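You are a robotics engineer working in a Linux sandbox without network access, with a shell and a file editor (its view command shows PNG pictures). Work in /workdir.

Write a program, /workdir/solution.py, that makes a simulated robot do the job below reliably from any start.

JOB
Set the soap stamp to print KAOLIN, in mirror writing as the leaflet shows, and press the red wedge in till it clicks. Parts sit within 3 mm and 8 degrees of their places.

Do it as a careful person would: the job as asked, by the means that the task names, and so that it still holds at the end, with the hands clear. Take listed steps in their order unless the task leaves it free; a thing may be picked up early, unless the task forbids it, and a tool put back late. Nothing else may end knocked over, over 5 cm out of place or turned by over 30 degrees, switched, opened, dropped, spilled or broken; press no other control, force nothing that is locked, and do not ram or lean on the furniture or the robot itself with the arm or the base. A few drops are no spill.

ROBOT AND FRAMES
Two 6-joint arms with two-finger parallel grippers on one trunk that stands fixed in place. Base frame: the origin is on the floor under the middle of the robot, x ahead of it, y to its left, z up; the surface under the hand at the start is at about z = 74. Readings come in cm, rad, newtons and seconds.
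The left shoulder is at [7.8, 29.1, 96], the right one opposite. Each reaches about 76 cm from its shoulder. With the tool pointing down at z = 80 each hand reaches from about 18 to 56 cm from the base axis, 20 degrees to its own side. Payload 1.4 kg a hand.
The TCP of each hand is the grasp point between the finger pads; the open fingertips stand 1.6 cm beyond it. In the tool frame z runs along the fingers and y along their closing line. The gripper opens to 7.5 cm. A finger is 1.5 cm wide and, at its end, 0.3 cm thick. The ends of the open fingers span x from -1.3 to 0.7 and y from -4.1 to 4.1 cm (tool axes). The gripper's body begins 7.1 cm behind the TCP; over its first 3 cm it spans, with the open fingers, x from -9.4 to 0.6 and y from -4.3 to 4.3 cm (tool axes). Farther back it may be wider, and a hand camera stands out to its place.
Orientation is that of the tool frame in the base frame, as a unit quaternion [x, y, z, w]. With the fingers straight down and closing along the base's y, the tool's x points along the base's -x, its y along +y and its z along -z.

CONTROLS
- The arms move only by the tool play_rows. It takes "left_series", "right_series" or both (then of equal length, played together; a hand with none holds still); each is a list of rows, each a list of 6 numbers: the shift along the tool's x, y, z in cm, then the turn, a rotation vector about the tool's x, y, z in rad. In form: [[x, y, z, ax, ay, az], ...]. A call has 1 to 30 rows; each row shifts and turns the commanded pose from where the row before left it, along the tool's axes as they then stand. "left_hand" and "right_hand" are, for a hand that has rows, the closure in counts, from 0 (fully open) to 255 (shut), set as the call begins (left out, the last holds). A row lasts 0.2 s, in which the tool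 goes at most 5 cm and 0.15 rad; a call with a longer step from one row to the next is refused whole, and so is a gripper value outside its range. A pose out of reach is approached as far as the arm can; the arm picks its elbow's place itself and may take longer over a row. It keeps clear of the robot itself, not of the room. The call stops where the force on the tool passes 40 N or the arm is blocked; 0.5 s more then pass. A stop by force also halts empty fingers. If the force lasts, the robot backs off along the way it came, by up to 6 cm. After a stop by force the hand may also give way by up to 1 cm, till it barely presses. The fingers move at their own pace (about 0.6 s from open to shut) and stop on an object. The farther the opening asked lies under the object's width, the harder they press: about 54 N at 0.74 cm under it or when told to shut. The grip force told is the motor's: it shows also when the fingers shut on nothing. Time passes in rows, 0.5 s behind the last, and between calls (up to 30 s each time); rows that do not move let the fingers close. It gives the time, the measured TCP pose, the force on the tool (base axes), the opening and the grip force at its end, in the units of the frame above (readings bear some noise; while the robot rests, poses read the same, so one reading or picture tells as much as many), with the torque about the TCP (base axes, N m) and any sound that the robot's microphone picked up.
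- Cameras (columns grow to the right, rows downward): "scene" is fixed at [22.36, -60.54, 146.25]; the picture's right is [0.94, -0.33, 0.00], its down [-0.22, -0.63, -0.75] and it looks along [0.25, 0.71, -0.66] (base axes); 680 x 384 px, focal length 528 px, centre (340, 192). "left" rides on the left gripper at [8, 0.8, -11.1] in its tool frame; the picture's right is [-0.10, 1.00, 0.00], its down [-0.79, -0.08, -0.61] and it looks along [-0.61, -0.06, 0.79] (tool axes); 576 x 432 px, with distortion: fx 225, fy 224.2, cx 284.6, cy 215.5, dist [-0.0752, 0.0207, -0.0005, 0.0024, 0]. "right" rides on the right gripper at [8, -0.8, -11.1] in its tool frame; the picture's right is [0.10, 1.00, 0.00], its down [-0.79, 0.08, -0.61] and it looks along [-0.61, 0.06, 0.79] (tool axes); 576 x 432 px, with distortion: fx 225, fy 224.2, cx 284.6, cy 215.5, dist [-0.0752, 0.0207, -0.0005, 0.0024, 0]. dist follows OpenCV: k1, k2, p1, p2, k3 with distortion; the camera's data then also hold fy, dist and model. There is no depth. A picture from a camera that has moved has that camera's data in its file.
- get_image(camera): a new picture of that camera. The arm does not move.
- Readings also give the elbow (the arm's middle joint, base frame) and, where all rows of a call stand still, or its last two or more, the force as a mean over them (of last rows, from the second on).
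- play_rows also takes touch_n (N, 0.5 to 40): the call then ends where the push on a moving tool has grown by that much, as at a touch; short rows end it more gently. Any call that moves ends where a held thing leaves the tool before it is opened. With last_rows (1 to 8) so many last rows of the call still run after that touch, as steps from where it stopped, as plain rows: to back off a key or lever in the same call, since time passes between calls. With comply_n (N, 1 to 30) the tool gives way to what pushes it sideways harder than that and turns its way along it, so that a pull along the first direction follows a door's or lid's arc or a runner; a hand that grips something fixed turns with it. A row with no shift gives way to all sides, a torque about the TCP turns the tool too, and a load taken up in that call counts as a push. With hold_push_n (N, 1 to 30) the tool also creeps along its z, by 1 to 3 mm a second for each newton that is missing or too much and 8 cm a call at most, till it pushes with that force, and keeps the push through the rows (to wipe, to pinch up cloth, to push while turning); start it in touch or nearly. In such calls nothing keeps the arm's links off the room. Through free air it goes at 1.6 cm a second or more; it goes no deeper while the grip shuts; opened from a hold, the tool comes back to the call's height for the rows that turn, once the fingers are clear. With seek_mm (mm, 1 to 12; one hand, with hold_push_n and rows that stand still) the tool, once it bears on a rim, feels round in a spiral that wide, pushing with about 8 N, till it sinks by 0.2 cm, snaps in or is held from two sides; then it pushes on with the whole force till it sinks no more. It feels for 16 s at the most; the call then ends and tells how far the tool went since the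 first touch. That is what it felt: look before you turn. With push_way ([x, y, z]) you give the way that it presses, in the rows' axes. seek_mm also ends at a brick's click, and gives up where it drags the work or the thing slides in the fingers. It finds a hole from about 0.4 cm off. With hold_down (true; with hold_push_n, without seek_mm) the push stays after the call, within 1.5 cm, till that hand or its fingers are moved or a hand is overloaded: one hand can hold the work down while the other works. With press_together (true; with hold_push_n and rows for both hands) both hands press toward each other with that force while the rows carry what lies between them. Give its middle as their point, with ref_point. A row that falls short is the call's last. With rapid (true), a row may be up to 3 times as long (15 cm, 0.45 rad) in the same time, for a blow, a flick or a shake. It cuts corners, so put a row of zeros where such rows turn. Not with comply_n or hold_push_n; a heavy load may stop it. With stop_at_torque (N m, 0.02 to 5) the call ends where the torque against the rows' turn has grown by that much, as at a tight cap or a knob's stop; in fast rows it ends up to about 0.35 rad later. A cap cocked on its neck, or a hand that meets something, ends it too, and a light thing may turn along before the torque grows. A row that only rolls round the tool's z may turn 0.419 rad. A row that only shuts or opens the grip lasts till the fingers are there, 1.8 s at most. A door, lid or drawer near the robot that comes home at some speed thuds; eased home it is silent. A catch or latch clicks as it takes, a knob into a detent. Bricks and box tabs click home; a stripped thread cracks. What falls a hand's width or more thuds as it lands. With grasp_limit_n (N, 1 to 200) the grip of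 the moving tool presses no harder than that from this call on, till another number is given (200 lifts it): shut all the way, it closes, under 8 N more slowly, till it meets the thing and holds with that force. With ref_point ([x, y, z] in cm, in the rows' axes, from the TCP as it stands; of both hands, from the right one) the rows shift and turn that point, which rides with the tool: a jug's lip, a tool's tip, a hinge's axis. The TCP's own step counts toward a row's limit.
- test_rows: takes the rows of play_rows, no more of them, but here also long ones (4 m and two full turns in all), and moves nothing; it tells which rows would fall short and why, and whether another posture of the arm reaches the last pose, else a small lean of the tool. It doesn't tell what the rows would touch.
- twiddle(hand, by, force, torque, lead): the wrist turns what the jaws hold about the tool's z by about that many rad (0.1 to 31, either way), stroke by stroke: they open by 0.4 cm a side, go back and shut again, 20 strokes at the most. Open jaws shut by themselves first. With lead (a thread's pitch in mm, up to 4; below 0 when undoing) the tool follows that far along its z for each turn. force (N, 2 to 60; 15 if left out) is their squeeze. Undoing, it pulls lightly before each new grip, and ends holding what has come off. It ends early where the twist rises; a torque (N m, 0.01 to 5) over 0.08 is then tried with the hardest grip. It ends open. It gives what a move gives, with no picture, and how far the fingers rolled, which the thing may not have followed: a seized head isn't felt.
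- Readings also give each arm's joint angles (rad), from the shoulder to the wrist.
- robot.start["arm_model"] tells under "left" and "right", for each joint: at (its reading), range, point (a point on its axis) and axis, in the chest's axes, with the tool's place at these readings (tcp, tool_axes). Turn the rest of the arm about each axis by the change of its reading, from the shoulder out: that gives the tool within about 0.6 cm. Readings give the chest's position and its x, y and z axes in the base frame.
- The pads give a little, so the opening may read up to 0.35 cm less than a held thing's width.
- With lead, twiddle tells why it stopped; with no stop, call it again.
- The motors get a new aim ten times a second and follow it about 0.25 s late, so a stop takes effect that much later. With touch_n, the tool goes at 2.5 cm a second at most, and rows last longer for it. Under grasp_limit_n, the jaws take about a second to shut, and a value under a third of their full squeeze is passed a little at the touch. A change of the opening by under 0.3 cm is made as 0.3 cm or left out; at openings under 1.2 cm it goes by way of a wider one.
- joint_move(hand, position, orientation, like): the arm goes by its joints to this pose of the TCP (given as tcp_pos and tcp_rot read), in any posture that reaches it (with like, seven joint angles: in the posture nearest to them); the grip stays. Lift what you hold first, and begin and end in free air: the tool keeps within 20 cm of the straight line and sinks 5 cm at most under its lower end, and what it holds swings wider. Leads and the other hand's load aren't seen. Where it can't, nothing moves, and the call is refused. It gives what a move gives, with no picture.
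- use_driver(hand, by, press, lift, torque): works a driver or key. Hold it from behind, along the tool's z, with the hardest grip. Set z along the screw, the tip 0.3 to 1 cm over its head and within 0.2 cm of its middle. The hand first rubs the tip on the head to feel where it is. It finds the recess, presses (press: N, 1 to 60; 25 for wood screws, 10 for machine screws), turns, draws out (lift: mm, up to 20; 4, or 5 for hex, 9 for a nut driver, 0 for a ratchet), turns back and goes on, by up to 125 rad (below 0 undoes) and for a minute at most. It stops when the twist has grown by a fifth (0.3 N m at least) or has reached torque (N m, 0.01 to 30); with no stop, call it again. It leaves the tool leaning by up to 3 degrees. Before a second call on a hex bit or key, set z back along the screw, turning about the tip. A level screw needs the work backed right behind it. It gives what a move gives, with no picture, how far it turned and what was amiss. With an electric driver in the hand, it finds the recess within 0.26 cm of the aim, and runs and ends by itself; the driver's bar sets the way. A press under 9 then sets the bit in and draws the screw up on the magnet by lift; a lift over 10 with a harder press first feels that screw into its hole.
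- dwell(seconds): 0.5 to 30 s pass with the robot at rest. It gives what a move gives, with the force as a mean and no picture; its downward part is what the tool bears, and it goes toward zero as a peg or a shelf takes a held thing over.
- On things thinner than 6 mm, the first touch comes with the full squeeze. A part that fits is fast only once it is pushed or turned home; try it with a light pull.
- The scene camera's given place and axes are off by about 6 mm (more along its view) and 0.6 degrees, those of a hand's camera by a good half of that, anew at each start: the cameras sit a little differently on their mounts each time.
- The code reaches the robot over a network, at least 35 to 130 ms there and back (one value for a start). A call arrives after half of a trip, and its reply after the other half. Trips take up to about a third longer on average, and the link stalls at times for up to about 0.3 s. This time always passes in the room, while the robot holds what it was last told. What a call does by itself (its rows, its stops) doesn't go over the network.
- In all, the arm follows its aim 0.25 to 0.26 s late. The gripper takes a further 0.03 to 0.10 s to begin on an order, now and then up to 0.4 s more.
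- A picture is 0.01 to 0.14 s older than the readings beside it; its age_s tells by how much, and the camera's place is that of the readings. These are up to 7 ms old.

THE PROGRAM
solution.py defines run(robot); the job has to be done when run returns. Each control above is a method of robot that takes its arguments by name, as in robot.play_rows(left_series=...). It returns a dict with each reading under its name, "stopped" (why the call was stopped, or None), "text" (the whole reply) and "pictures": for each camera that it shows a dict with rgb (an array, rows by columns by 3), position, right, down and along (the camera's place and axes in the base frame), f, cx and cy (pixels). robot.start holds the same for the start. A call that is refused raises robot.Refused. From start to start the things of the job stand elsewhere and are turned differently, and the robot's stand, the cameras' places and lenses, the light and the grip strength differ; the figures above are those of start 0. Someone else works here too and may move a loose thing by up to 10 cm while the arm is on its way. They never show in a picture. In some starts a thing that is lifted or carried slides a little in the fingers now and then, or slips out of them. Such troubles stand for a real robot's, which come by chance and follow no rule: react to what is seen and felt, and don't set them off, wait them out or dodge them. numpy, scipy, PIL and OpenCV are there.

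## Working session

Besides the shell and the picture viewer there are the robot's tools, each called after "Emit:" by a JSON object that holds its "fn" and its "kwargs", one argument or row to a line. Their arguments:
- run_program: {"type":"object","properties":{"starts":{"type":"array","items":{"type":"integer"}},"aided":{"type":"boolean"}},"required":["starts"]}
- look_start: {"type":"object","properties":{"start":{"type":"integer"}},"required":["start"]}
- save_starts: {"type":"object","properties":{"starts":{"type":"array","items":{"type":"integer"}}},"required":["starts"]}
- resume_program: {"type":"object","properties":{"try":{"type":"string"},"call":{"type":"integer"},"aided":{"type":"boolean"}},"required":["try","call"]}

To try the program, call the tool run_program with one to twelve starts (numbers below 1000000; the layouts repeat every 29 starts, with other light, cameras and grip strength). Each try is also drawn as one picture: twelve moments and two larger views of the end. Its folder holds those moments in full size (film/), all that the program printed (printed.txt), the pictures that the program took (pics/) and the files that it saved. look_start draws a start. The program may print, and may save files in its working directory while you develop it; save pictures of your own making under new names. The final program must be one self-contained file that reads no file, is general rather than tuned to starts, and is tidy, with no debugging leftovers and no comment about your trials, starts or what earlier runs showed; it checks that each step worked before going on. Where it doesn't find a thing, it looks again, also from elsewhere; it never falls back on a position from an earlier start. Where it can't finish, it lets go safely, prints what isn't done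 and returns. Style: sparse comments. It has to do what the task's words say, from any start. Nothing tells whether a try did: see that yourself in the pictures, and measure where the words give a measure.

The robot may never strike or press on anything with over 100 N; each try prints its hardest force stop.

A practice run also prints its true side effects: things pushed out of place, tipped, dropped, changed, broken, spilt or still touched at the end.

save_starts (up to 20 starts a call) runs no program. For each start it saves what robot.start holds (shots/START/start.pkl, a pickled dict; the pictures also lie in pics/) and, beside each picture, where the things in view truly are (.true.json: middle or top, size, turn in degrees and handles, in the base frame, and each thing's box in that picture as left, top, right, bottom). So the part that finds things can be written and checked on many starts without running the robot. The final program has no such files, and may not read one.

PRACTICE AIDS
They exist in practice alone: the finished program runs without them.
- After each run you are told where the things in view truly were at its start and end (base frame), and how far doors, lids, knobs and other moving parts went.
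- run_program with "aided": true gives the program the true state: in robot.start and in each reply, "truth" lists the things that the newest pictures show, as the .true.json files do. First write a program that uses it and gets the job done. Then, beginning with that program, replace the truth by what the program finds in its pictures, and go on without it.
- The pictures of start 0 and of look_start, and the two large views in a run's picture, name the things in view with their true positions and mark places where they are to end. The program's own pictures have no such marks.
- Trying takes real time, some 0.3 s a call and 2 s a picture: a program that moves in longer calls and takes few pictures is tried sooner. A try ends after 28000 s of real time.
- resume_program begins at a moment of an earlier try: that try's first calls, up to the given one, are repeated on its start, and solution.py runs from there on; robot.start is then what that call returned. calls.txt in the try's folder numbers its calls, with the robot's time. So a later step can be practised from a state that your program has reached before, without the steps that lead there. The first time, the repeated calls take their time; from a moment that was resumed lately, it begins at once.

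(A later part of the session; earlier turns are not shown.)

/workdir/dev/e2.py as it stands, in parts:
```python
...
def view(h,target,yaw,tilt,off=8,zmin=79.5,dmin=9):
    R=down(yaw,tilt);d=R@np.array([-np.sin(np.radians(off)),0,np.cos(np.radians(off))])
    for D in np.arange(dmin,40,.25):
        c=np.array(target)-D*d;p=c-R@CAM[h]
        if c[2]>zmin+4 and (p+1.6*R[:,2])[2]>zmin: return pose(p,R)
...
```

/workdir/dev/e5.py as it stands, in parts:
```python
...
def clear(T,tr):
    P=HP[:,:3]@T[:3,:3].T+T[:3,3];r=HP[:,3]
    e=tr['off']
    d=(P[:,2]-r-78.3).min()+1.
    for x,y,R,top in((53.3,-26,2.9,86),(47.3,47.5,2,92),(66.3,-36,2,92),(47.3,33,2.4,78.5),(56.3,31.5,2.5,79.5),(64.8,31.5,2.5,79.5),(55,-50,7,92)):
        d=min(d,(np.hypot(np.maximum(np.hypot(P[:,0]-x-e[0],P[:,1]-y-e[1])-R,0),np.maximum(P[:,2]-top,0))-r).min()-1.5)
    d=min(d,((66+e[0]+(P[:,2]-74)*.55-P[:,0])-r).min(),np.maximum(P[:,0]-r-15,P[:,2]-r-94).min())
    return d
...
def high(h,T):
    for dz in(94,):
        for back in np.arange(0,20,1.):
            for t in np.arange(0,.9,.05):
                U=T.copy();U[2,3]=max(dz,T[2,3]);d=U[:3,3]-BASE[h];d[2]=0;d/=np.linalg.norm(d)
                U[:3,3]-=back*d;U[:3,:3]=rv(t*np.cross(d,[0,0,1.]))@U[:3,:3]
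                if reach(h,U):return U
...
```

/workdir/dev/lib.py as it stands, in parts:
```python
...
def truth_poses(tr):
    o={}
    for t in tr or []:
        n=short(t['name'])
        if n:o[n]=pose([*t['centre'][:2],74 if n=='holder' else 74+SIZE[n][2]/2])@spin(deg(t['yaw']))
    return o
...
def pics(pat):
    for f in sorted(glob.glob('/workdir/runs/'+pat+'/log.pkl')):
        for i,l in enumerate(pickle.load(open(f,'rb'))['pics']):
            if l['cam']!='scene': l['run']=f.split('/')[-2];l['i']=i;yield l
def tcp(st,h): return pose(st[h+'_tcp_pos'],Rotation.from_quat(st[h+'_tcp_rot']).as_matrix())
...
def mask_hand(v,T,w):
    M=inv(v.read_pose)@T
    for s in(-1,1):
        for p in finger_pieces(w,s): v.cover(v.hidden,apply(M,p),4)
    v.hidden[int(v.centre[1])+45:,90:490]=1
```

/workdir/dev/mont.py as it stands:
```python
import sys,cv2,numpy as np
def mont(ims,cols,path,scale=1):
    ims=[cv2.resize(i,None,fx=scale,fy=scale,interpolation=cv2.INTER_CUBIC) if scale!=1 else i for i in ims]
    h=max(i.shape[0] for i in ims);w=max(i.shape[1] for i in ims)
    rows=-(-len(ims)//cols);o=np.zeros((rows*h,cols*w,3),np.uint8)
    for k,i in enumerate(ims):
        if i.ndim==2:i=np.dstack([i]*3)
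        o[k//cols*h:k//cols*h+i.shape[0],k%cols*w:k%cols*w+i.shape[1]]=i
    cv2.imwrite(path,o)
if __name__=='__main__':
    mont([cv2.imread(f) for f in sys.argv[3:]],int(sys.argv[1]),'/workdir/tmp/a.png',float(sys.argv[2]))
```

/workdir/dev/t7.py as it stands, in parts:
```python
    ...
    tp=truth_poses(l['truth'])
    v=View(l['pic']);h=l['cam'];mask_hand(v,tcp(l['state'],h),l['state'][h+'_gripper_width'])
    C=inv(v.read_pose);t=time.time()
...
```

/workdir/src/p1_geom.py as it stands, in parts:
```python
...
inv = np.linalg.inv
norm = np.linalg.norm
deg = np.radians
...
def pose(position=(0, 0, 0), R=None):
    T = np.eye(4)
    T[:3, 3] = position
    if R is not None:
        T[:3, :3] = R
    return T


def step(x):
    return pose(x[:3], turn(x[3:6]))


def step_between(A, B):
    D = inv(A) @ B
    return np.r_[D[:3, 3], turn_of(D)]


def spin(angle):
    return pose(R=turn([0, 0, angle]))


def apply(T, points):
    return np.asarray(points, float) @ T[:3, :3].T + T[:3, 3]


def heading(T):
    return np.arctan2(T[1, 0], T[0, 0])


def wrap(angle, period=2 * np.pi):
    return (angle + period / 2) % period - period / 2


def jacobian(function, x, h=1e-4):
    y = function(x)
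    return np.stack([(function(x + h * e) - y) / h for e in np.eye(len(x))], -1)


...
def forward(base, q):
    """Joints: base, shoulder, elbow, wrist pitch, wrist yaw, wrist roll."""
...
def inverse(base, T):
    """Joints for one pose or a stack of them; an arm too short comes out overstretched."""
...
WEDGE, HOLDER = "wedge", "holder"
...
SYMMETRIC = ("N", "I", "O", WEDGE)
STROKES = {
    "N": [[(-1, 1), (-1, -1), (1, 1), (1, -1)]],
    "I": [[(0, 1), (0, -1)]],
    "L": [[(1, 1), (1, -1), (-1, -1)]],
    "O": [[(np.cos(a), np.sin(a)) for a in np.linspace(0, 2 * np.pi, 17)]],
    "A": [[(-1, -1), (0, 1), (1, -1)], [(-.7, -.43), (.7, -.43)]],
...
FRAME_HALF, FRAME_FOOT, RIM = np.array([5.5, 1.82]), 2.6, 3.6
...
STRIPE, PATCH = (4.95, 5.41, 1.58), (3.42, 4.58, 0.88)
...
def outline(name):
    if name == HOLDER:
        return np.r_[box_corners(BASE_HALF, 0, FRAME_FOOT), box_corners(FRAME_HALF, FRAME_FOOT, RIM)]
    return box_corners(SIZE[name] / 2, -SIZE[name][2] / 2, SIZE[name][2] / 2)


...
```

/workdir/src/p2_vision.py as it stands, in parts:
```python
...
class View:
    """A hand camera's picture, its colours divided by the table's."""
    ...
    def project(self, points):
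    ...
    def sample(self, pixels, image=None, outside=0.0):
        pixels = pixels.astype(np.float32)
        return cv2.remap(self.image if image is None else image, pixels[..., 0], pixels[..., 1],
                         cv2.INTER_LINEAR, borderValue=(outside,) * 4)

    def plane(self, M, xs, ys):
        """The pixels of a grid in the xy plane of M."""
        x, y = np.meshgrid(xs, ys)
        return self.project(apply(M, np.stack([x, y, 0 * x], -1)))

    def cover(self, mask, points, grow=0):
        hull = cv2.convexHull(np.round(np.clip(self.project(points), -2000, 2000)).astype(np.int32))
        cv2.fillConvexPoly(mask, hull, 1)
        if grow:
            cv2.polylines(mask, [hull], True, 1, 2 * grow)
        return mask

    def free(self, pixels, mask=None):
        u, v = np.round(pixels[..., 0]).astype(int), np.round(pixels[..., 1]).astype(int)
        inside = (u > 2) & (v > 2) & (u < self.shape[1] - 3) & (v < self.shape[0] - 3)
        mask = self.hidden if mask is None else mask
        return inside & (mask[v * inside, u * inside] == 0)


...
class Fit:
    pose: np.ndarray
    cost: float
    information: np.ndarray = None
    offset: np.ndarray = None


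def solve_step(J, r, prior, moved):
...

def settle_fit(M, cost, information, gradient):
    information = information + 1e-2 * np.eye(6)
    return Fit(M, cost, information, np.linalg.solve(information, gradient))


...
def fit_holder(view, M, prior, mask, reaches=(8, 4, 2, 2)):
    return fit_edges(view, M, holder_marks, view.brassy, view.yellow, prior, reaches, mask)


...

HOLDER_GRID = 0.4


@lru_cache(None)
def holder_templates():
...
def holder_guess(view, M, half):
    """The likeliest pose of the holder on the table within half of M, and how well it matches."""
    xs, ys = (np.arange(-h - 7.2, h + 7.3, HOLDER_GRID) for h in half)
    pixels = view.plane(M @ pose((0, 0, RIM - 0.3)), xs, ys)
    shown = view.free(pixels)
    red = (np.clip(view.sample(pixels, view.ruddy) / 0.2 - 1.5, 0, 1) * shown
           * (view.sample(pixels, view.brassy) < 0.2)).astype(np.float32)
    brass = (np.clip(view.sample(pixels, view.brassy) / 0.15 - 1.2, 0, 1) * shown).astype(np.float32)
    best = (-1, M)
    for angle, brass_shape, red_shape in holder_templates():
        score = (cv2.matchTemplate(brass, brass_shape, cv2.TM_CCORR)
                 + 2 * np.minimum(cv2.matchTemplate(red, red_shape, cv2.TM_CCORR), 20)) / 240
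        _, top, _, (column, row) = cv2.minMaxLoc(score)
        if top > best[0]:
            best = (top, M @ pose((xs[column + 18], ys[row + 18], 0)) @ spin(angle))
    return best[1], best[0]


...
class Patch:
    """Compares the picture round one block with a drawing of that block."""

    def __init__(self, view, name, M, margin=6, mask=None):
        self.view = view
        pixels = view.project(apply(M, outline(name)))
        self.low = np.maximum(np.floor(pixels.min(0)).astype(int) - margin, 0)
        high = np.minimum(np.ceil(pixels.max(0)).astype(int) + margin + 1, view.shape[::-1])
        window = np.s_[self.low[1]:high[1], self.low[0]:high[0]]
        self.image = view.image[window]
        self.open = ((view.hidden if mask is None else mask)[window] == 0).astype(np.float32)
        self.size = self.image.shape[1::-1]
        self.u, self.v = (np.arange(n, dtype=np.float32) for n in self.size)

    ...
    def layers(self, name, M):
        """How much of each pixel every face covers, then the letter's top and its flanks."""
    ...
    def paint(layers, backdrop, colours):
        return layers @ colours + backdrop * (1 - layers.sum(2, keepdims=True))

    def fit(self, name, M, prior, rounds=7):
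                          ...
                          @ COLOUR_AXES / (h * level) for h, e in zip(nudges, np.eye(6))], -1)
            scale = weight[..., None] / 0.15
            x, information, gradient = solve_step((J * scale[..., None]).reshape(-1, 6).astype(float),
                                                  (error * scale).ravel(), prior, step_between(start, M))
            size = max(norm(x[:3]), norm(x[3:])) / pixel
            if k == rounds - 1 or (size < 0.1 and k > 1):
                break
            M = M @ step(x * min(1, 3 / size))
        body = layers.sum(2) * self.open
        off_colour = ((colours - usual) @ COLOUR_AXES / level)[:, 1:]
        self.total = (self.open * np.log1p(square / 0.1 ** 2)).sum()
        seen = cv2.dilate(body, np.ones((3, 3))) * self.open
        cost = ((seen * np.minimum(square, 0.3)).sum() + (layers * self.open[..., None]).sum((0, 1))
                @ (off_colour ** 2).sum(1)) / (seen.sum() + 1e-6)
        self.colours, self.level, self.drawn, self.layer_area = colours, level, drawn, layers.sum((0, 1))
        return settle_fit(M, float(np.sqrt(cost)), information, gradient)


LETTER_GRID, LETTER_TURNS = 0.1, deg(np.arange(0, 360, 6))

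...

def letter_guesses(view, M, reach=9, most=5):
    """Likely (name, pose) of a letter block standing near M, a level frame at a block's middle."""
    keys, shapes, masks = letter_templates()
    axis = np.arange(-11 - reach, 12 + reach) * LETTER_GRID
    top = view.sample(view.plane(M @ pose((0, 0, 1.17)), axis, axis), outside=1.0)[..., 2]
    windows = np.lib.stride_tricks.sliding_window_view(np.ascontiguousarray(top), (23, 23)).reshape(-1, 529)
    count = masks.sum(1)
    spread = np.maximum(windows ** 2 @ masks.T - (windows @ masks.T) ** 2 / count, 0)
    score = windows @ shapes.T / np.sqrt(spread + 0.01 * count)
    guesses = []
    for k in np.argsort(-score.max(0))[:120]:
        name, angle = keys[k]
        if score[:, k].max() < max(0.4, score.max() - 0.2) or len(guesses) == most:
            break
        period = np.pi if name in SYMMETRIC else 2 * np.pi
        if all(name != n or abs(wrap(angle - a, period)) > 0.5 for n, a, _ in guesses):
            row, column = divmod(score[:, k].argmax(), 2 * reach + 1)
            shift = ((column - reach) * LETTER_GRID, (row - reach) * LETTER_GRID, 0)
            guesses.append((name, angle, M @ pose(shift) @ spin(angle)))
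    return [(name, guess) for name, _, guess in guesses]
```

View /workdir/tmp/a.png

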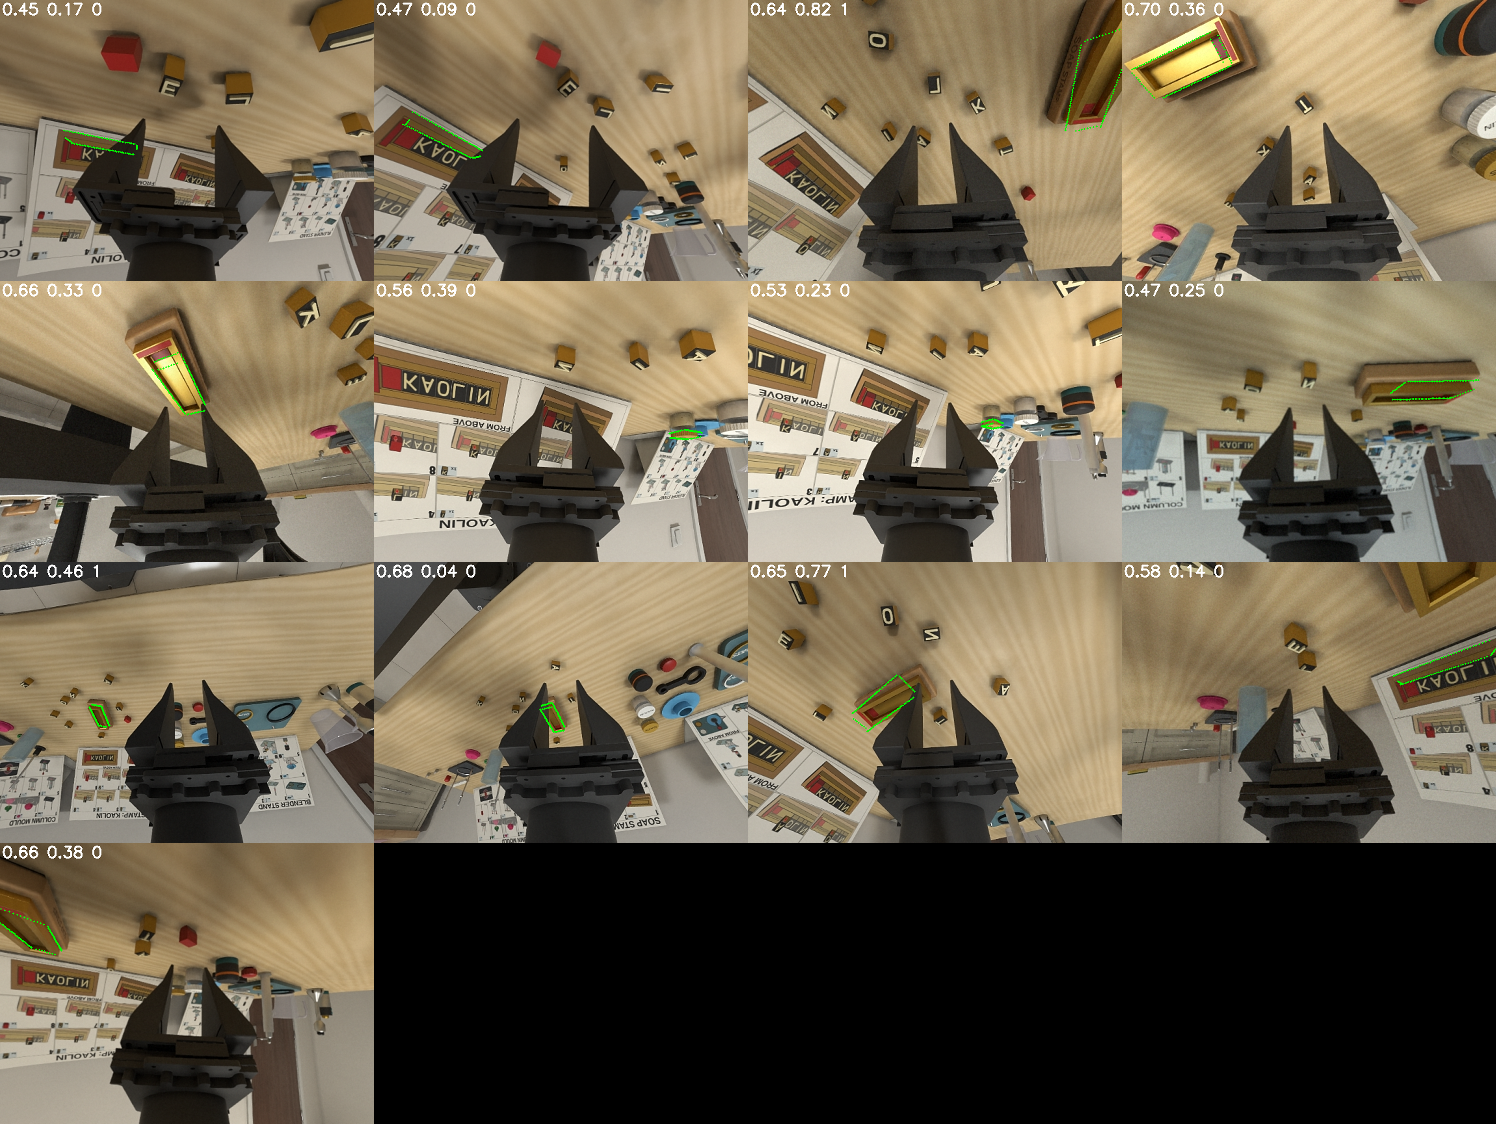

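```bash
cd /workdir; python - <<'E'
s=open('src/p2_vision.py').read()
s=s.replace('''    def cover(self, mask''','''    def steep(self, M, xs, ys, least):
        """Which points of that grid the camera looks down on by more than this angle."""
        x, y = np.meshgrid(xs, ys)
        camera = inv(M)[:3, 3]
        return np.arctan2(camera[2], np.hypot(x - camera[0], y - camera[1])) > least

    def cover(self, mask''')
s=s.replace('''    shown = view.free(pixels)
    red =''','''    shown = view.free(pixels) & view.steep(M, xs, ys, deg(30))
    red =''')
s=s.replace('''

HOLDER_GRID = 0.4
''','''

def stripe_shown(view, M):
    pixels = view.plane(M @ pose((0, 0, RIM)), [np.mean(STRIPE[:2])], np.linspace(-1.2, 1.2, 7))
    red = (view.sample(pixels, view.ruddy) > 0.33) & (view.sample(pixels, view.brassy) < 0.25)
    return np.mean(red & view.free(pixels)) > 0.5


HOLDER_GRID = 0.4
''')
s+='''

def block_spots(view, M, half, mask):
    """Level frames, at the height of M, on the small things that stand out from the table."""
    grid = 0.25
    xs, ys = (np.arange(-h - 3, h + 3.1, grid) for h in half)
    pixels = view.plane(M, xs, ys)
    blue = np.ascontiguousarray(view.image[..., 2])
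    table = cv2.morphologyEx(cv2.blur(blue, (7, 7)), cv2.MORPH_CLOSE, np.ones((61, 61)))
    dark = np.clip((0.72 - blue / np.minimum(table, 1.1)) / 0.2, 0, 1)
    shown = (view.free(pixels, mask) & view.steep(M, xs, ys, deg(32))).astype(np.float32)
    dark = view.sample(pixels, dark) * shown
    radius = np.hypot(*np.mgrid[-13:14, -13:14]) * grid
    kernels = [k.astype(np.float32) / k.sum() for k in (radius < 1.1, (radius > 2.3) & (radius < 3.2))]
    middle, ring = (cv2.filter2D(dark, -1, k) / (cv2.filter2D(shown, -1, k) + 0.02) for k in kernels)
    score = cv2.GaussianBlur(middle - ring, (0, 0), 1.5) * (cv2.filter2D(shown, -1, kernels[0]) > 0.9)
    rows, columns = np.nonzero((score > 0.3) & (score == cv2.dilate(score, np.ones((11, 11)))))
    return [M @ pose((xs[c], ys[r], 0)) for r, c in zip(rows, columns)]


def wedge_guesses(view, M, reach=1.6):
    axis = np.arange(-reach, reach, 0.1)
    pixels = view.plane(M, axis, axis)
    rows, columns = np.nonzero((view.sample(pixels, view.ruddy) > 0.4) & (view.sample(pixels, view.brassy) < 0.25))
    if len(rows) < 120:
        return []
    middle = M @ pose((axis[columns].mean(), axis[rows].mean(), 0))
    return [(WEDGE, middle @ spin(angle)) for angle in deg([0, 45, 90, 135])]


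def identify(view, M, prior, mask):
    """The part that stands at M as (name, fit), or None where that isn't clear."""
    guesses = wedge_guesses(view, M @ pose((0, 0, -0.15))) or letter_guesses(view, M)
    if not guesses:
        return None
    patch = Patch(view, *guesses[0], margin=7, mask=mask)
    tried = sorted(((name, patch.fit(name, guess, prior, 4)) for name, guess in guesses), key=lambda t: t[1].total)
    name, fit = tried[0]
    period = np.pi if name in SYMMETRIC else 2 * np.pi
    rivals = [f.total for n, f in tried if n != name or abs(wrap(heading(inv(fit.pose) @ f.pose), period)) > 0.4]
    if fit.cost > 0.3 or min(rivals, default=np.inf) < 1.04 * fit.total:
        return None
    return name, patch.fit(name, fit.pose, prior, 4)
'''
s=s.replace('''    offset: np.ndarray = None
''','''    offset: np.ndarray = None
    total: float = 0.0
''')
s=s.replace('''def settle_fit(M, cost, information, gradient):
    information = information + 1e-2 * np.eye(6)
    return Fit(M, cost, information, np.linalg.solve(information, gradient))''','''def settle_fit(M, cost, information, gradient, total=0.0):
    information = information + 1e-2 * np.eye(6)
    return Fit(M, cost, information, np.linalg.solve(information, gradient), total)''')
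s=s.replace("        self.total = (self.open * np.log1p(square / 0.1 ** 2)).sum()\n","        total = (self.open * np.log1p(square / 0.1 ** 2)).sum()\n")
s=s.replace("return settle_fit(M, float(np.sqrt(cost)), information, gradient)","return settle_fit(M, float(np.sqrt(cost)), information, gradient, total)")
open('src/p2_vision.py','w').write(s)
E
cat > dev/t8.py <<'E'
from lib import *
hp=np.diag(1/np.array([1,1,1,.07,.07,.2])**2);bp=np.diag(1/np.array([1,1,1,.07,.07,.5])**2)
D=[];bad=[];miss=[];t0=time.time()
for l in list(pics('005*'))+list(pics('009*')):
    tp=truth_poses(l['truth'])
    v=View(l['pic']);h=l['cam'];T=tcp(l['state'],h);w=l['state'][h+'_gripper_width'];mask_hand(v,T,w)
    C=inv(v.read_pose);fits=[];mask=v.hidden.copy()
    G,sc=holder_guess(v,C@pose((45,0,74)),(25,35))
    if sc>.6:
        f=fit_holder(v,G,hp,v.hidden)
        if f.cost<.3 and stripe_shown(v,f.pose):fits.append((HOLDER,f));v.cover(mask,apply(f.pose,outline(HOLDER)),2)
    for M in block_spots(v,C@pose((45,5,75.2)),(27,40),mask):
        r=identify(v,M,bp,mask)
        if r:fits.append(r)
        else:
            p=(v.read_pose@M)[:3,3];n=min(tp,key=lambda n:norm(tp[n][:3,3]-p))
            if norm(tp[n][:3,3]-p)<3:miss.append((n,norm(M[:3,3])))
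    ok=[]
    for n,f in fits:
        d=step_between(C@tp[n],f.pose) if n in tp else np.full(6,99.)
        if n in SYMMETRIC and abs(d[5])>1.57:tp[n]=tp[n]@spin(np.pi);d=step_between(C@tp[n],f.pose)
        if norm(d[:2])<2+.15*norm(f.pose[:3,3]) and abs(d[5])<.35:ok.append((n,f.pose,f.cost,f.information,f.offset,tp[n]))
        else:
            u=v.project(f.pose[:3,3]).astype(int);im=np.pad(l['pic']['rgb'],((30,30),(30,30),(0,0)))[u[1]:u[1]+60,u[0]:u[0]+60,::-1]
            im=cv2.resize(im,(150,150),interpolation=cv2.INTER_CUBIC);cv2.putText(im,'%s %.2f %.0f'%(n,f.cost,norm(f.pose[:3,3])),(2,14),0,.5,(255,255,255),1);bad.append(im)
    D.append(dict(run=l['run'],h=h,read=v.read_pose,T=T,cmd=l['cmd'][h],fits=ok,tag=l['tag'],st=l['state']))
pickle.dump(D,open('tmp/fits.pkl','wb'))
A=np.array([(norm(f[1][:3,3]),f[2]) for d in D for f in d['fits'] if f[0]!=HOLDER])
print(time.time()-t0,len(D),len(A),len(bad),len(miss));print('dist',np.percentile(A[:,0],[10,50,90]),'cost',np.percentile(A[:,1],[10,50,90,97]),'miss dist',np.percentile([m[1] for m in miss],[10,50,90]))
mont(bad[:60],10,'tmp/a.png')
E
python dev/t8.py
```

```text
Traceback (most recent call last):
  File "/workdir/dev/t8.py", line 25, in <module>
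    im=cv2.resize(im,(150,150),interpolation=cv2.INTER_CUBIC);cv2.putText(im,'%s %.2f %.0f'%(n,f.cost,norm(f.pose[:3,3])),(2,14),0,.5,(255,255,255),1);bad.append(im)
cv2.error: OpenCV(4.12.0) /io/opencv/modules/imgproc/src/resize.cpp:4208: error: (-215:Assertion failed) !ssize.empty() in function 'resize'
```

View /workdir/tmp/a.png

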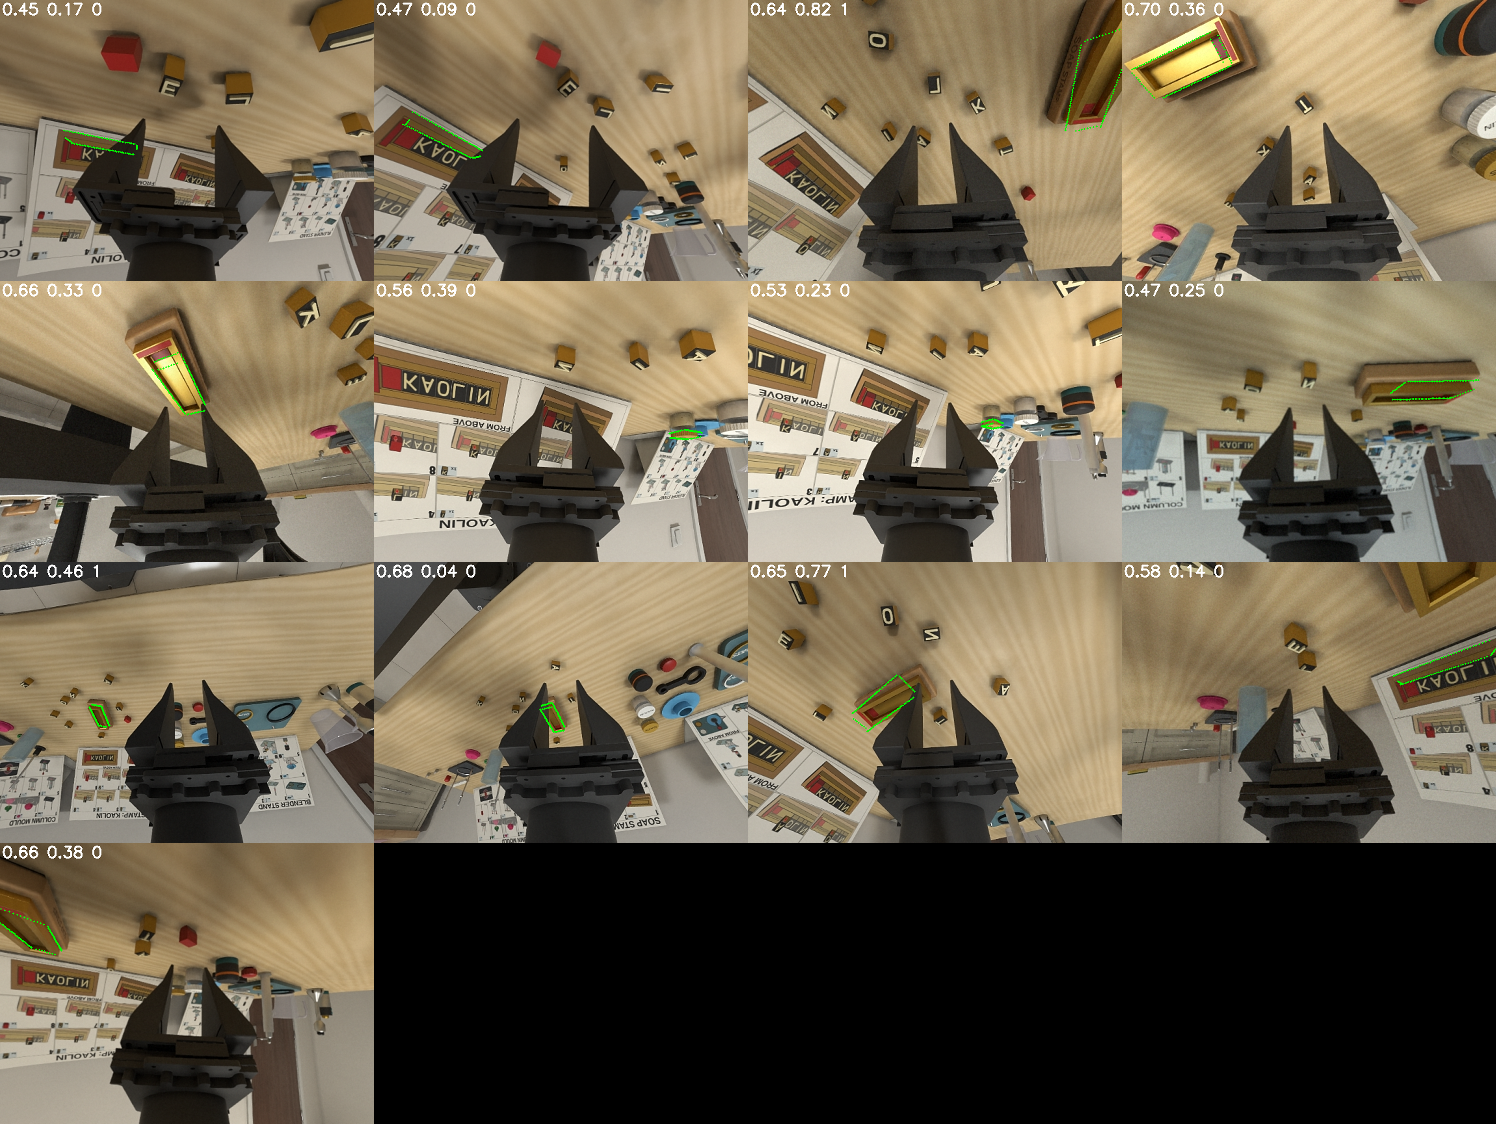

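```bash
cd /workdir; sed -i 's/u=v.project(f.pose\[:3,3\]).astype(int);im=np.pad/u=np.clip(v.project(f.pose[:3,3]).astype(int),0,(575,431));im=np.pad/' dev/t8.py; python dev/t8.py
```

```text
171.45913672447205 184 609 603 33
dist [18.123 26.095 43.139] cost [0.067 0.086 0.12  0.152] miss dist [18.972 26.088 53.843]
```

View /workdir/tmp/a.png

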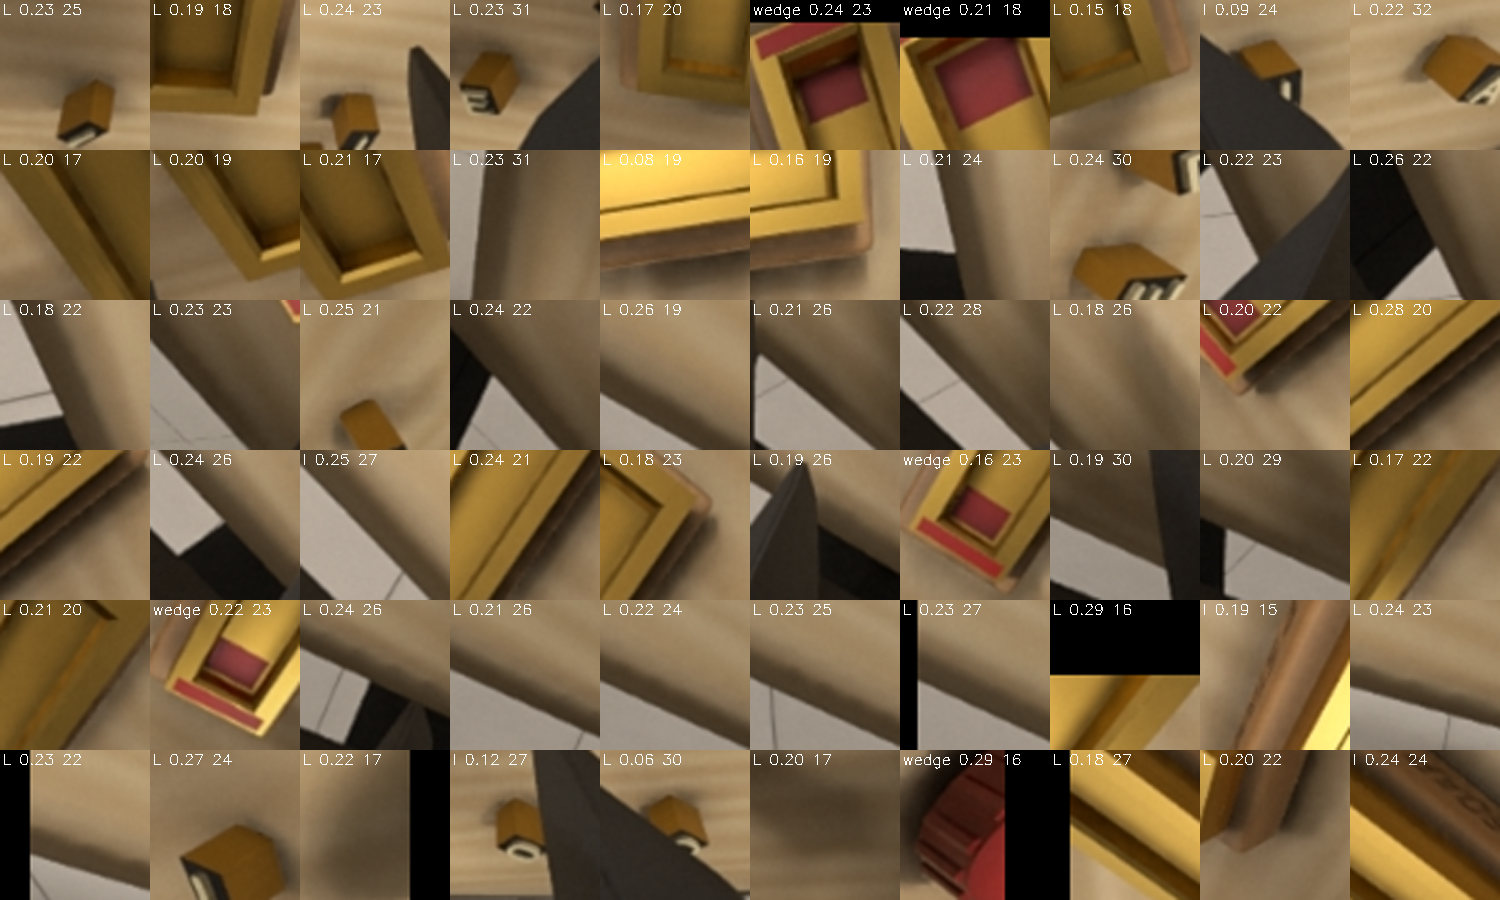

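```bash
cd /workdir; python - <<'E'
s=open('src/p2_vision.py').read()
i=s.index("        body = layers.sum(2) * self.open\n");j=s.index("LETTER_GRID, LETTER_TURNS")
s=s[:i]+'''        total = (self.open * np.log1p(square / 0.1 ** 2)).sum()
        self.drawn = drawn
        return settle_fit(M, self.misfit(name, M, layers, drawn, square), information, gradient, total)

    def misfit(self, name, M, layers, drawn, square):
        """Under 0.15 where the drawing is right, over 0.2 where it is wrong or mostly hidden."""
        body = layers.sum(2)
        face = (body if name == WEDGE else layers[..., [0, -2, -1]].sum(2)) * self.open
        corners = self.view.project(apply(M, outline(name))).astype(np.float32)
        if (body * self.open).sum() < 0.5 * cv2.contourArea(cv2.convexHull(corners)) + 10:
            return 1.0
        seen = cv2.dilate(body, np.ones((3, 3))) * self.open
        error = np.sqrt(np.average(np.minimum(square, 0.3), weights=seen))
        if name == WEDGE:
            red = self.view.ruddy[self.window] > 0.35
            ring = cv2.dilate(body, np.ones((9, 9))) * (1 - cv2.dilate(body, np.ones((3, 3)))) * self.open
            unlike = 1 - np.average(red, weights=seen * body) + (red * ring).sum() / (ring.sum() + 1) * self.alone
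        elif face.sum() > 0.15 * body.sum():
            spread = np.cov(self.image[..., 2].ravel(), drawn[..., 2].ravel(), aweights=face.ravel() ** 2)
            unlike = 1 - spread[0, 1] / np.sqrt(spread[0, 0] * spread[1, 1] + 1e-5)
        else:
            unlike = 1 - np.average(self.view.brassy[self.window] > 0.25, weights=seen * body ** 4)
        self.parts = error, unlike
        return float(np.hypot(error, 0.6 * unlike))


'''+s[j:]
s=s.replace('''        window = np.s_[self.low[1]:high[1], self.low[0]:high[0]]
        self.image = view.image[window]
        self.open = ((view.hidden if mask is None else mask)[window] == 0).astype(np.float32)
''','''        self.window = np.s_[self.low[1]:high[1], self.low[0]:high[0]]
        self.image = view.image[self.window]
        self.open = ((view.hidden if mask is None else mask)[self.window] == 0).astype(np.float32)
        self.alone = alone
''').replace("margin=6, mask=None):","margin=6, mask=None, alone=True):")
s=s.replace('''    if not guesses:
        return None
    patch''','''    if not guesses or view.free(view.project(apply(guesses[0][1], outline(WEDGE))), mask).sum() < 7:
        return None
    patch''')
s=s.replace("if fit.cost > 0.3 or","if fit.cost > 0.25 or")
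s=s.replace("max(0.4, score.max() - 0.2)","max(0.45, score.max() - 0.2)")
open('src/p2_vision.py','w').write(s)
s=open('dev/t8.py').read()
s=s.replace("bad.append(im)","bad.append((f.cost,im))").replace("mont(bad[:60],10,'tmp/a.png')","bad.sort(key=lambda b:b[0]);mont([b[1] for b in bad[:50]],10,'tmp/a.png');print(np.array([b[0] for b in bad])[::5])")
open('dev/t8.py','w').write(s)
E
python dev/t8.py
```

```text
152.1044237613678 184 551 391 138
dist [18.249 26.43  43.208] cost [0.054 0.073 0.108 0.142] miss dist [17.846 24.456 44.765]
[0.074 0.082 0.095 0.102 0.106 0.108 0.112 0.114 0.114 0.118 0.12  0.123 0.125 0.129 0.131 0.135 0.137 0.139 0.14  0.144 0.148 0.15  0.152 0.153 0.157 0.16  0.163 0.165
 0.167 0.168 0.169 0.171 0.171 0.173 0.174 0.176 0.178 0.179 0.181 0.181 0.182 0.184 0.185 0.186 0.188 0.189 0.191 0.192 0.194 0.196 0.198 0.199 0.201 0.202 0.204 0.205
 0.206 0.207 0.208 0.212 0.215 0.215 0.217 0.219 0.222 0.224 0.226 0.227 0.23  0.234 0.237 0.238 0.241 0.246 0.251 0.258 0.267 1.    1.   ]
```

View /workdir/tmp/a.png

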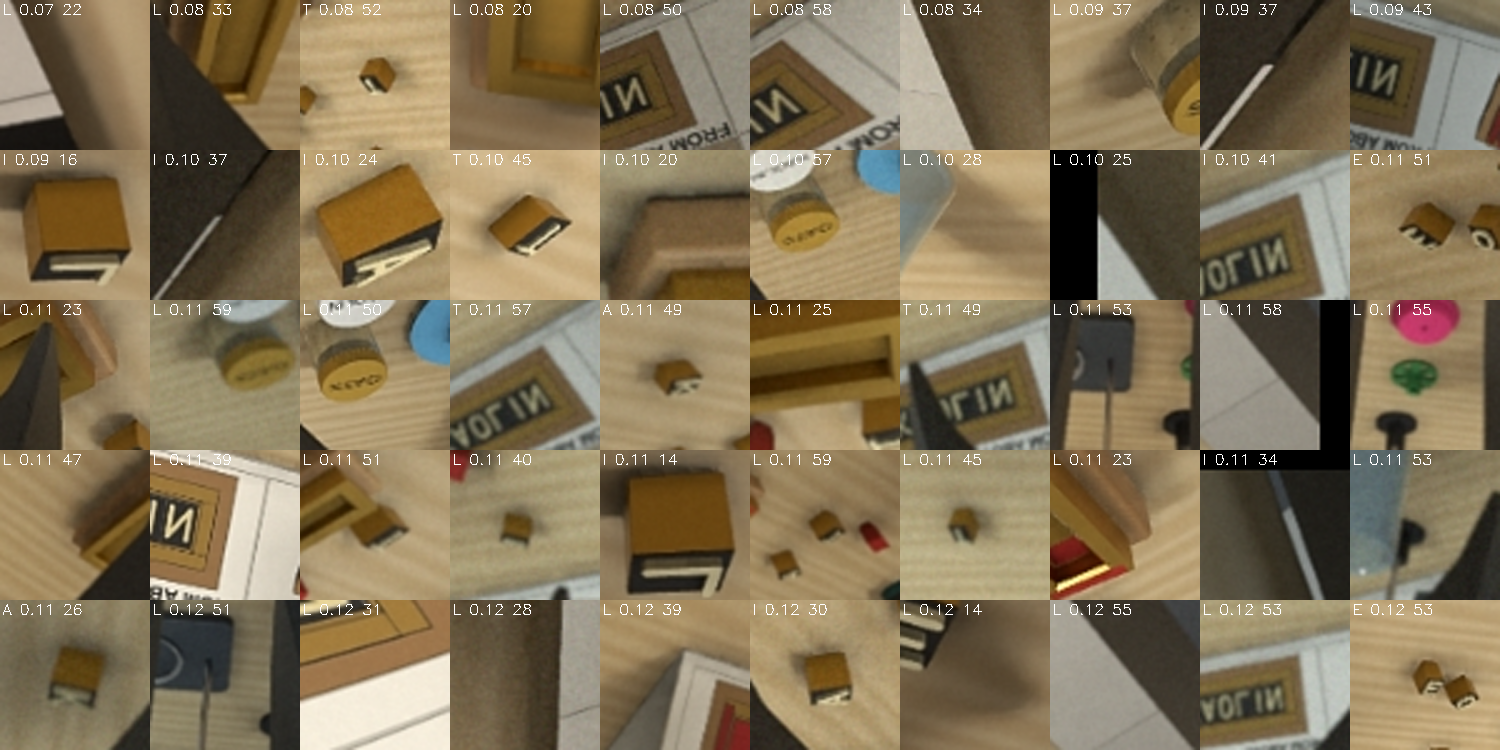

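```bash
cd /workdir; python - <<'E'
s=open('src/p2_vision.py').read()
i=s.index("        total = (self.open * np.log1p");j=s.index("LETTER_GRID, LETTER_TURNS")
s=s[:i]+'''        total = (self.open * np.log1p(square / 0.1 ** 2)).sum()
        self.drawn = drawn
        cost = self.misfit(name, M, layers, self.paint(layers, backdrop, usual), square) if level > 0.35 else 1.0
        return settle_fit(M, cost, information, gradient, total)

    def misfit(self, name, M, layers, expected, square):
        """Under 0.15 where the drawing is right, over 0.2 where it is wrong or mostly hidden."""
        body = layers.sum(2)
        corners = self.view.project(apply(M, outline(name))).astype(np.float32)
        if (body * self.open).sum() < 0.5 * cv2.contourArea(cv2.convexHull(corners)) + 10:
            return 1.0
        seen = cv2.dilate(body, np.ones((3, 3))) * self.open
        error = np.sqrt(np.average(np.minimum(square, 0.3), weights=seen))
        if name == WEDGE:
            red = (self.view.ruddy[self.window] > 0.35) & (self.view.brassy[self.window] < 0.25)
            ring = cv2.dilate(body, np.ones((9, 9))) * (1 - cv2.dilate(body, np.ones((3, 3)))) * self.open
            unlike = 1 - np.average(red, weights=seen * body ** 4) + self.alone * (red * ring).sum() / (ring.sum() + 1)
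        else:
            face = layers[..., [0, -2, -1]].sum(2)
            side = (body - face) ** 8 * self.open
            unlike = (side * (self.view.brassy[self.window] < 0.2)).sum() / (side.sum() + 5)
            if (face * self.open).sum() > 0.1 * body.sum():
                (a, b), (_, c) = np.cov(self.image[..., 2].ravel(), expected[..., 2].ravel(),
                                        aweights=(face ** 4 * self.open).ravel()) + 1e-6
                unlike += 1 - b / np.sqrt(a * c) * min(1, abs(b) / c / 0.6)
        return float(np.hypot(error, 0.6 * unlike))


'''+s[j:]
i=s.index("    guesses = []\n    for k in np.argsort");j=s.index("def block_spots")
s=s[:i]+'''    best, guesses = score.max(0), []
    for k in np.argsort(-best) if best.max() > 0.55 else []:
        name, angle = keys[k]
        if best[k] < best.max() - 0.3 or len(guesses) == most:
            break
        period = np.pi if name in SYMMETRIC else 2 * np.pi
        if name in names and all(name != n or abs(wrap(angle - a, period)) > 0.8 for n, a, _ in guesses):
            row, column = divmod(score[:, k].argmax(), 2 * reach + 1)
            shift = ((column - reach) * LETTER_GRID, (row - reach) * LETTER_GRID, 0)
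            guesses.append((name, angle, M @ pose(shift) @ spin(angle)))
    return [(name, guess) for name, _, guess in guesses]


'''+s[j:]
s=s.replace("def letter_guesses(view, M, reach=9, most=5):","def letter_guesses(view, M, reach=9, most=6, names=STROKES):")
s=s.replace('''    tried = sorted(((name, patch.fit(name, guess, prior, 4)) for name, guess in guesses), key=lambda t: t[1].total)
''','''    tried = []
    for name, guess in guesses:
        tried.append((name, patch.fit(name, guess, prior, 4)))
        if len(tried) == 2 and name != WEDGE and min(fit.cost for _, fit in tried) > 0.4:
            return None
    tried.sort(key=lambda t: t[1].total)
''').replace("if fit.cost > 0.25 or","if fit.cost > 0.2 or").replace("< 1.04 * fit.total","< 1.06 * fit.total")
open('src/p2_vision.py','w').write(s)
E
python dev/t8.py
```

```text
148.58313059806824 184 531 20 209
dist [18.253 27.122 43.664] cost [0.057 0.079 0.114 0.143] miss dist [17.424 23.973 46.961]
[0.081 0.105 0.138 0.16 ]
```

View /workdir/tmp/a.png

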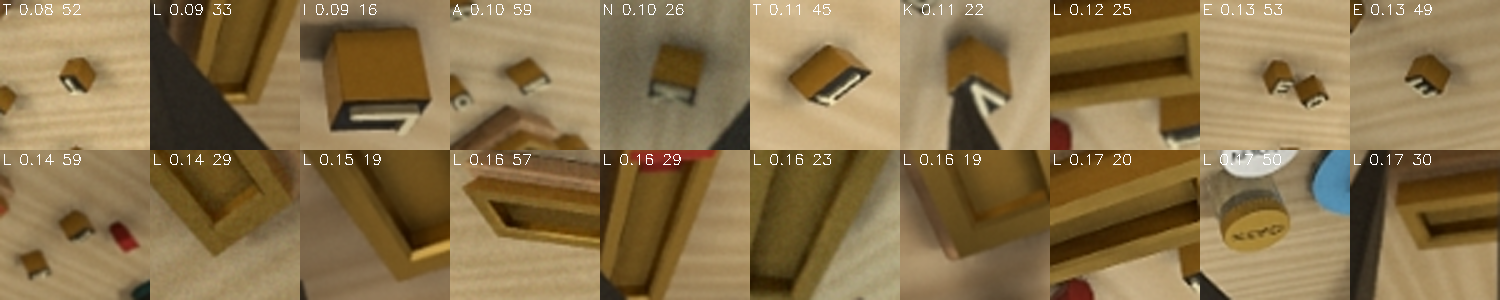

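```bash
cd /workdir; cat > dev/t9.py <<'E'
from lib import *
from scipy.optimize import least_squares,minimize
D=pickle.load(open('tmp/fits.pkl','rb'))
BASE={'left':np.array([6.,30,96]),'right':np.array([6.,-30,96])}
G={}
for d in D:
    if len(d['fits'])<2 and not any(f[0]==HOLDER for f in d['fits']):continue
    W=[np.linalg.cholesky(inv(inv(f[3])+np.diag([.04,.04,.04,.01,.01,.012] if f[0]!=HOLDER else [.03,.03,.04,.01,.005,.005])**2)).T for f in d['fits']]
    def res(x):
        C=inv(d['read']@step(x))
        return np.concatenate([w@(step_between(f[1],C@f[5])-f[4]) for w,f in zip(W,d['fits'])]+[x/np.array([3,3,3,.15,.15,.15])])
    r=least_squares(res,np.zeros(6),loss='soft_l1',f_scale=2);chi=(r.fun**2).sum()/max(len(r.fun)-12,3)
    if chi>4:continue
    d['e']=r.x;d['cov']=inv(r.jac.T@r.jac);d['chi']=chi
    b=BASE[d['h']];q=inverse(b,d['T']);d['q']=q;mount=inv(d['T'])@d['read'];F0=forward(b,q)@mount
    d['J']=jacobian(lambda x:step_between(F0,forward(b,q+x)@mount),np.zeros(6))
    d['Jb']=jacobian(lambda x:step_between(F0,pose(b)@step(x)@pose(-b)@F0),np.zeros(6))
    d['Jt']=jacobian(lambda x:step_between(F0,forward(b,q)@step(x)@mount),np.zeros(6))
    # gravity levers
    zc=lambda x:(forward(b,q+x)@pose((-4,0,-12)))[2,3:4]
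    tau=-jacobian(zc,np.zeros(6))[0];d['tau']=tau
    d['sg']=np.clip((inverse(b,d['cmd'])-q)/.012,-1,1)
    G.setdefault((d['run'],d['h']),[]).append(d)
print({k:len(v) for k,v in G.items()},np.median([d['chi'] for v in G.values() for d in v]))
print('meas sd',np.median([np.sqrt(np.diag(d['cov'])) for v in G.values() for d in v],0))
for k,v in G.items():print(k,np.mean([d['e'] for d in v],0),np.std([d['e'] for d in v],0))
pickle.dump(G,open('tmp/G.pkl','wb'))
E
cat > dev/t10.py <<'E'
from lib import *
from scipy.optimize import minimize
G=pickle.load(open('tmp/G.pkl','rb'))
def feats(d):
    J=d['J'];o={}
    for j in range(6):o['off%d'%j]=J[:,[j]]
    for j in (1,2,3,4):o['sag%d'%j]=J[:,[j]]*d['tau'][j]/(30 if j<3 else 8)
    o['gain']=J*(d['q']-[0,.5,1.7,.8,0,0]);o['back']=J*d['sg']
    o['sin']=np.c_[J*np.sin(2*d['q']),J*np.cos(2*d['q'])]
    o['mountp']=np.eye(6)[:,:3];o['mountr']=np.eye(6)[:,3:]
    o['basep']=d['Jb'][:,:3];o['baser']=d['Jb'][:,3:];o['toolr']=d['Jt'][:,3:]
    return o
names=list(feats(next(iter(G.values()))[0]))+['viewq','viewp','viewr']
s0=np.log([.3 if n in('mountp','basep') else .05 if n=='viewp' else .01 for n in names])
data=[]
for k,v in G.items():
    if len(v)<6:continue
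    F=[feats(d) for d in v];K=[]
    from scipy.linalg import block_diag as bd
    for n in names[:-3]:A=np.vstack([f[n] for f in F]);K.append(A@A.T)
    K+=[bd(*[d['J']@d['J'].T for d in v]),bd(*[np.diag([1,1,1,0,0,0.])]*len(v)),bd(*[np.diag([0,0,0,1,1,1.])]*len(v))]
    data.append((k,F,np.array(K),bd(*[d['cov'] for d in v]),np.concatenate([d['e'] for d in v])))
def nll(s):
    t=0;g=0*s;w=np.exp(2*s)
    for k,F,K,R,y in data:
        S=R+np.tensordot(w,K,1);Si=inv(S);a=Si@y;t+=.5*(y@a+np.linalg.slogdet(S)[1]);g+=w*np.einsum('kij,ij->k',K,Si-np.outer(a,a))
    return t,g
r=minimize(nll,s0,jac=True,method='L-BFGS-B',bounds=[(-9,1)]*len(s0));print(r.fun)
for n,s in zip(names,r.x):print(n,round(np.exp(s),4),end='; ')
print();w=np.exp(2*r.x)
for k,F,K,R,y in data:
    a=np.linalg.solve(R+np.tensordot(w,K,1),y)
    th={n:w[i]*np.vstack([f[n] for f in F]).T@a for i,n in enumerate(names[:-3])}
    print(k,'off',np.concatenate([th['off%d'%j] for j in range(6)]),'sag',np.concatenate([th['sag%d'%j] for j in (1,2,3,4)]),'mp',th['mountp'],'back',th['back'],'toolr',th['toolr'],'gain',th['gain'])
E
python dev/t9.py; python dev/t10.py
```

```text
{('005_start0', 'left'): 8, ('005_start0', 'right'): 2, ('009_start1', 'left'): 1, ('009_start1', 'right'): 9, ('009_start20', 'left'): 3, ('009_start20', 'right'): 7, ('009_start7', 'left'): 5, ('009_start7', 'right'): 9} 2.499563464315594
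meas sd [0.134 0.14  0.075 0.008 0.006 0.005]
('005_start0', 'left') [ 0.939  0.582  0.012  0.06  -0.04   0.01 ] [0.112 0.317 0.136 0.037 0.022 0.031]
('005_start0', 'right') [ 0.62   0.072 -0.77   0.011 -0.013 -0.003] [0.162 0.001 0.099 0.    0.001 0.005]
('009_start1', 'left') [-0.438  0.459  1.198  0.021  0.014  0.037] [0. 0. 0. 0. 0. 0.]
('009_start1', 'right') [ 0.673  0.178 -0.243 -0.007 -0.037 -0.005] [0.828 0.977 0.361 0.059 0.032 0.049]
('009_start20', 'left') [-0.283 -0.247  0.38  -0.002  0.016 -0.034] [0.23  0.256 0.037 0.014 0.011 0.004]
('009_start20', 'right') [ 0.88  -0.003 -0.414  0.017 -0.039  0.01 ] [0.373 0.196 0.293 0.024 0.023 0.01 ]
('009_start7', 'left') [ 0.497 -0.251 -0.042  0.001 -0.025  0.054] [0.362 0.493 0.082 0.017 0.01  0.007]
('009_start7', 'right') [ 0.166 -0.347 -0.298 -0.005 -0.041  0.04 ] [0.627 0.796 0.768 0.05  0.023 0.028]
-281.6088213591123
off0 0.0095; off1 0.0001; off2 0.0001; off3 0.0001; off4 0.0301; off5 0.0357; sag1 0.0001; sag2 0.0001; sag3 0.0134; sag4 0.1487; gain 0.0001; back 0.0001; sin 0.0001; mountp 0.0827; mountr 0.0001; basep 0.0005; baser 0.0001; toolr 0.0214; viewq 0.0001; viewp 0.4713; viewr 0.0263; 
('005_start0', 'left') off [-0.002  0.     0.     0.    -0.031  0.025] sag [ 0.     0.     0.01  -0.062] mp [ 0.009 -0.002  0.01 ] back [-0.  0.  0. -0. -0.  0.] toolr [0.035 0.04  0.007] gain [-0. -0.  0. -0.  0. -0.]
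('009_start1', 'right') off [ 0.011 -0.    -0.     0.     0.03   0.028] sag [-0.    -0.     0.001 -0.159] mp [ 0.025  0.027 -0.055] back [-0.  0.  0. -0. -0. -0.] toolr [ 0.007 -0.006  0.003] gain [ 0. -0.  0.  0.  0. -0.]
('009_start20', 'right') off [ 0.01  -0.     0.     0.     0.029  0.035] sag [-0.     0.     0.009  0.147] mp [ 0.023 -0.014 -0.047] back [-0.  0.  0. -0. -0.  0.] toolr [ 0.01  -0.003  0.007] gain [ 0.  0. -0.  0. -0.  0.]
('009_start7', 'right') off [-0.007 -0.     0.     0.     0.018  0.033] sag [-0.     0.     0.009 -0.015] mp [-0.003 -0.018 -0.046] back [ 0. -0.  0. -0.  0.  0.] toolr [-0.007 -0.009  0.014] gain [-0. -0. -0.  0. -0. -0.]
```

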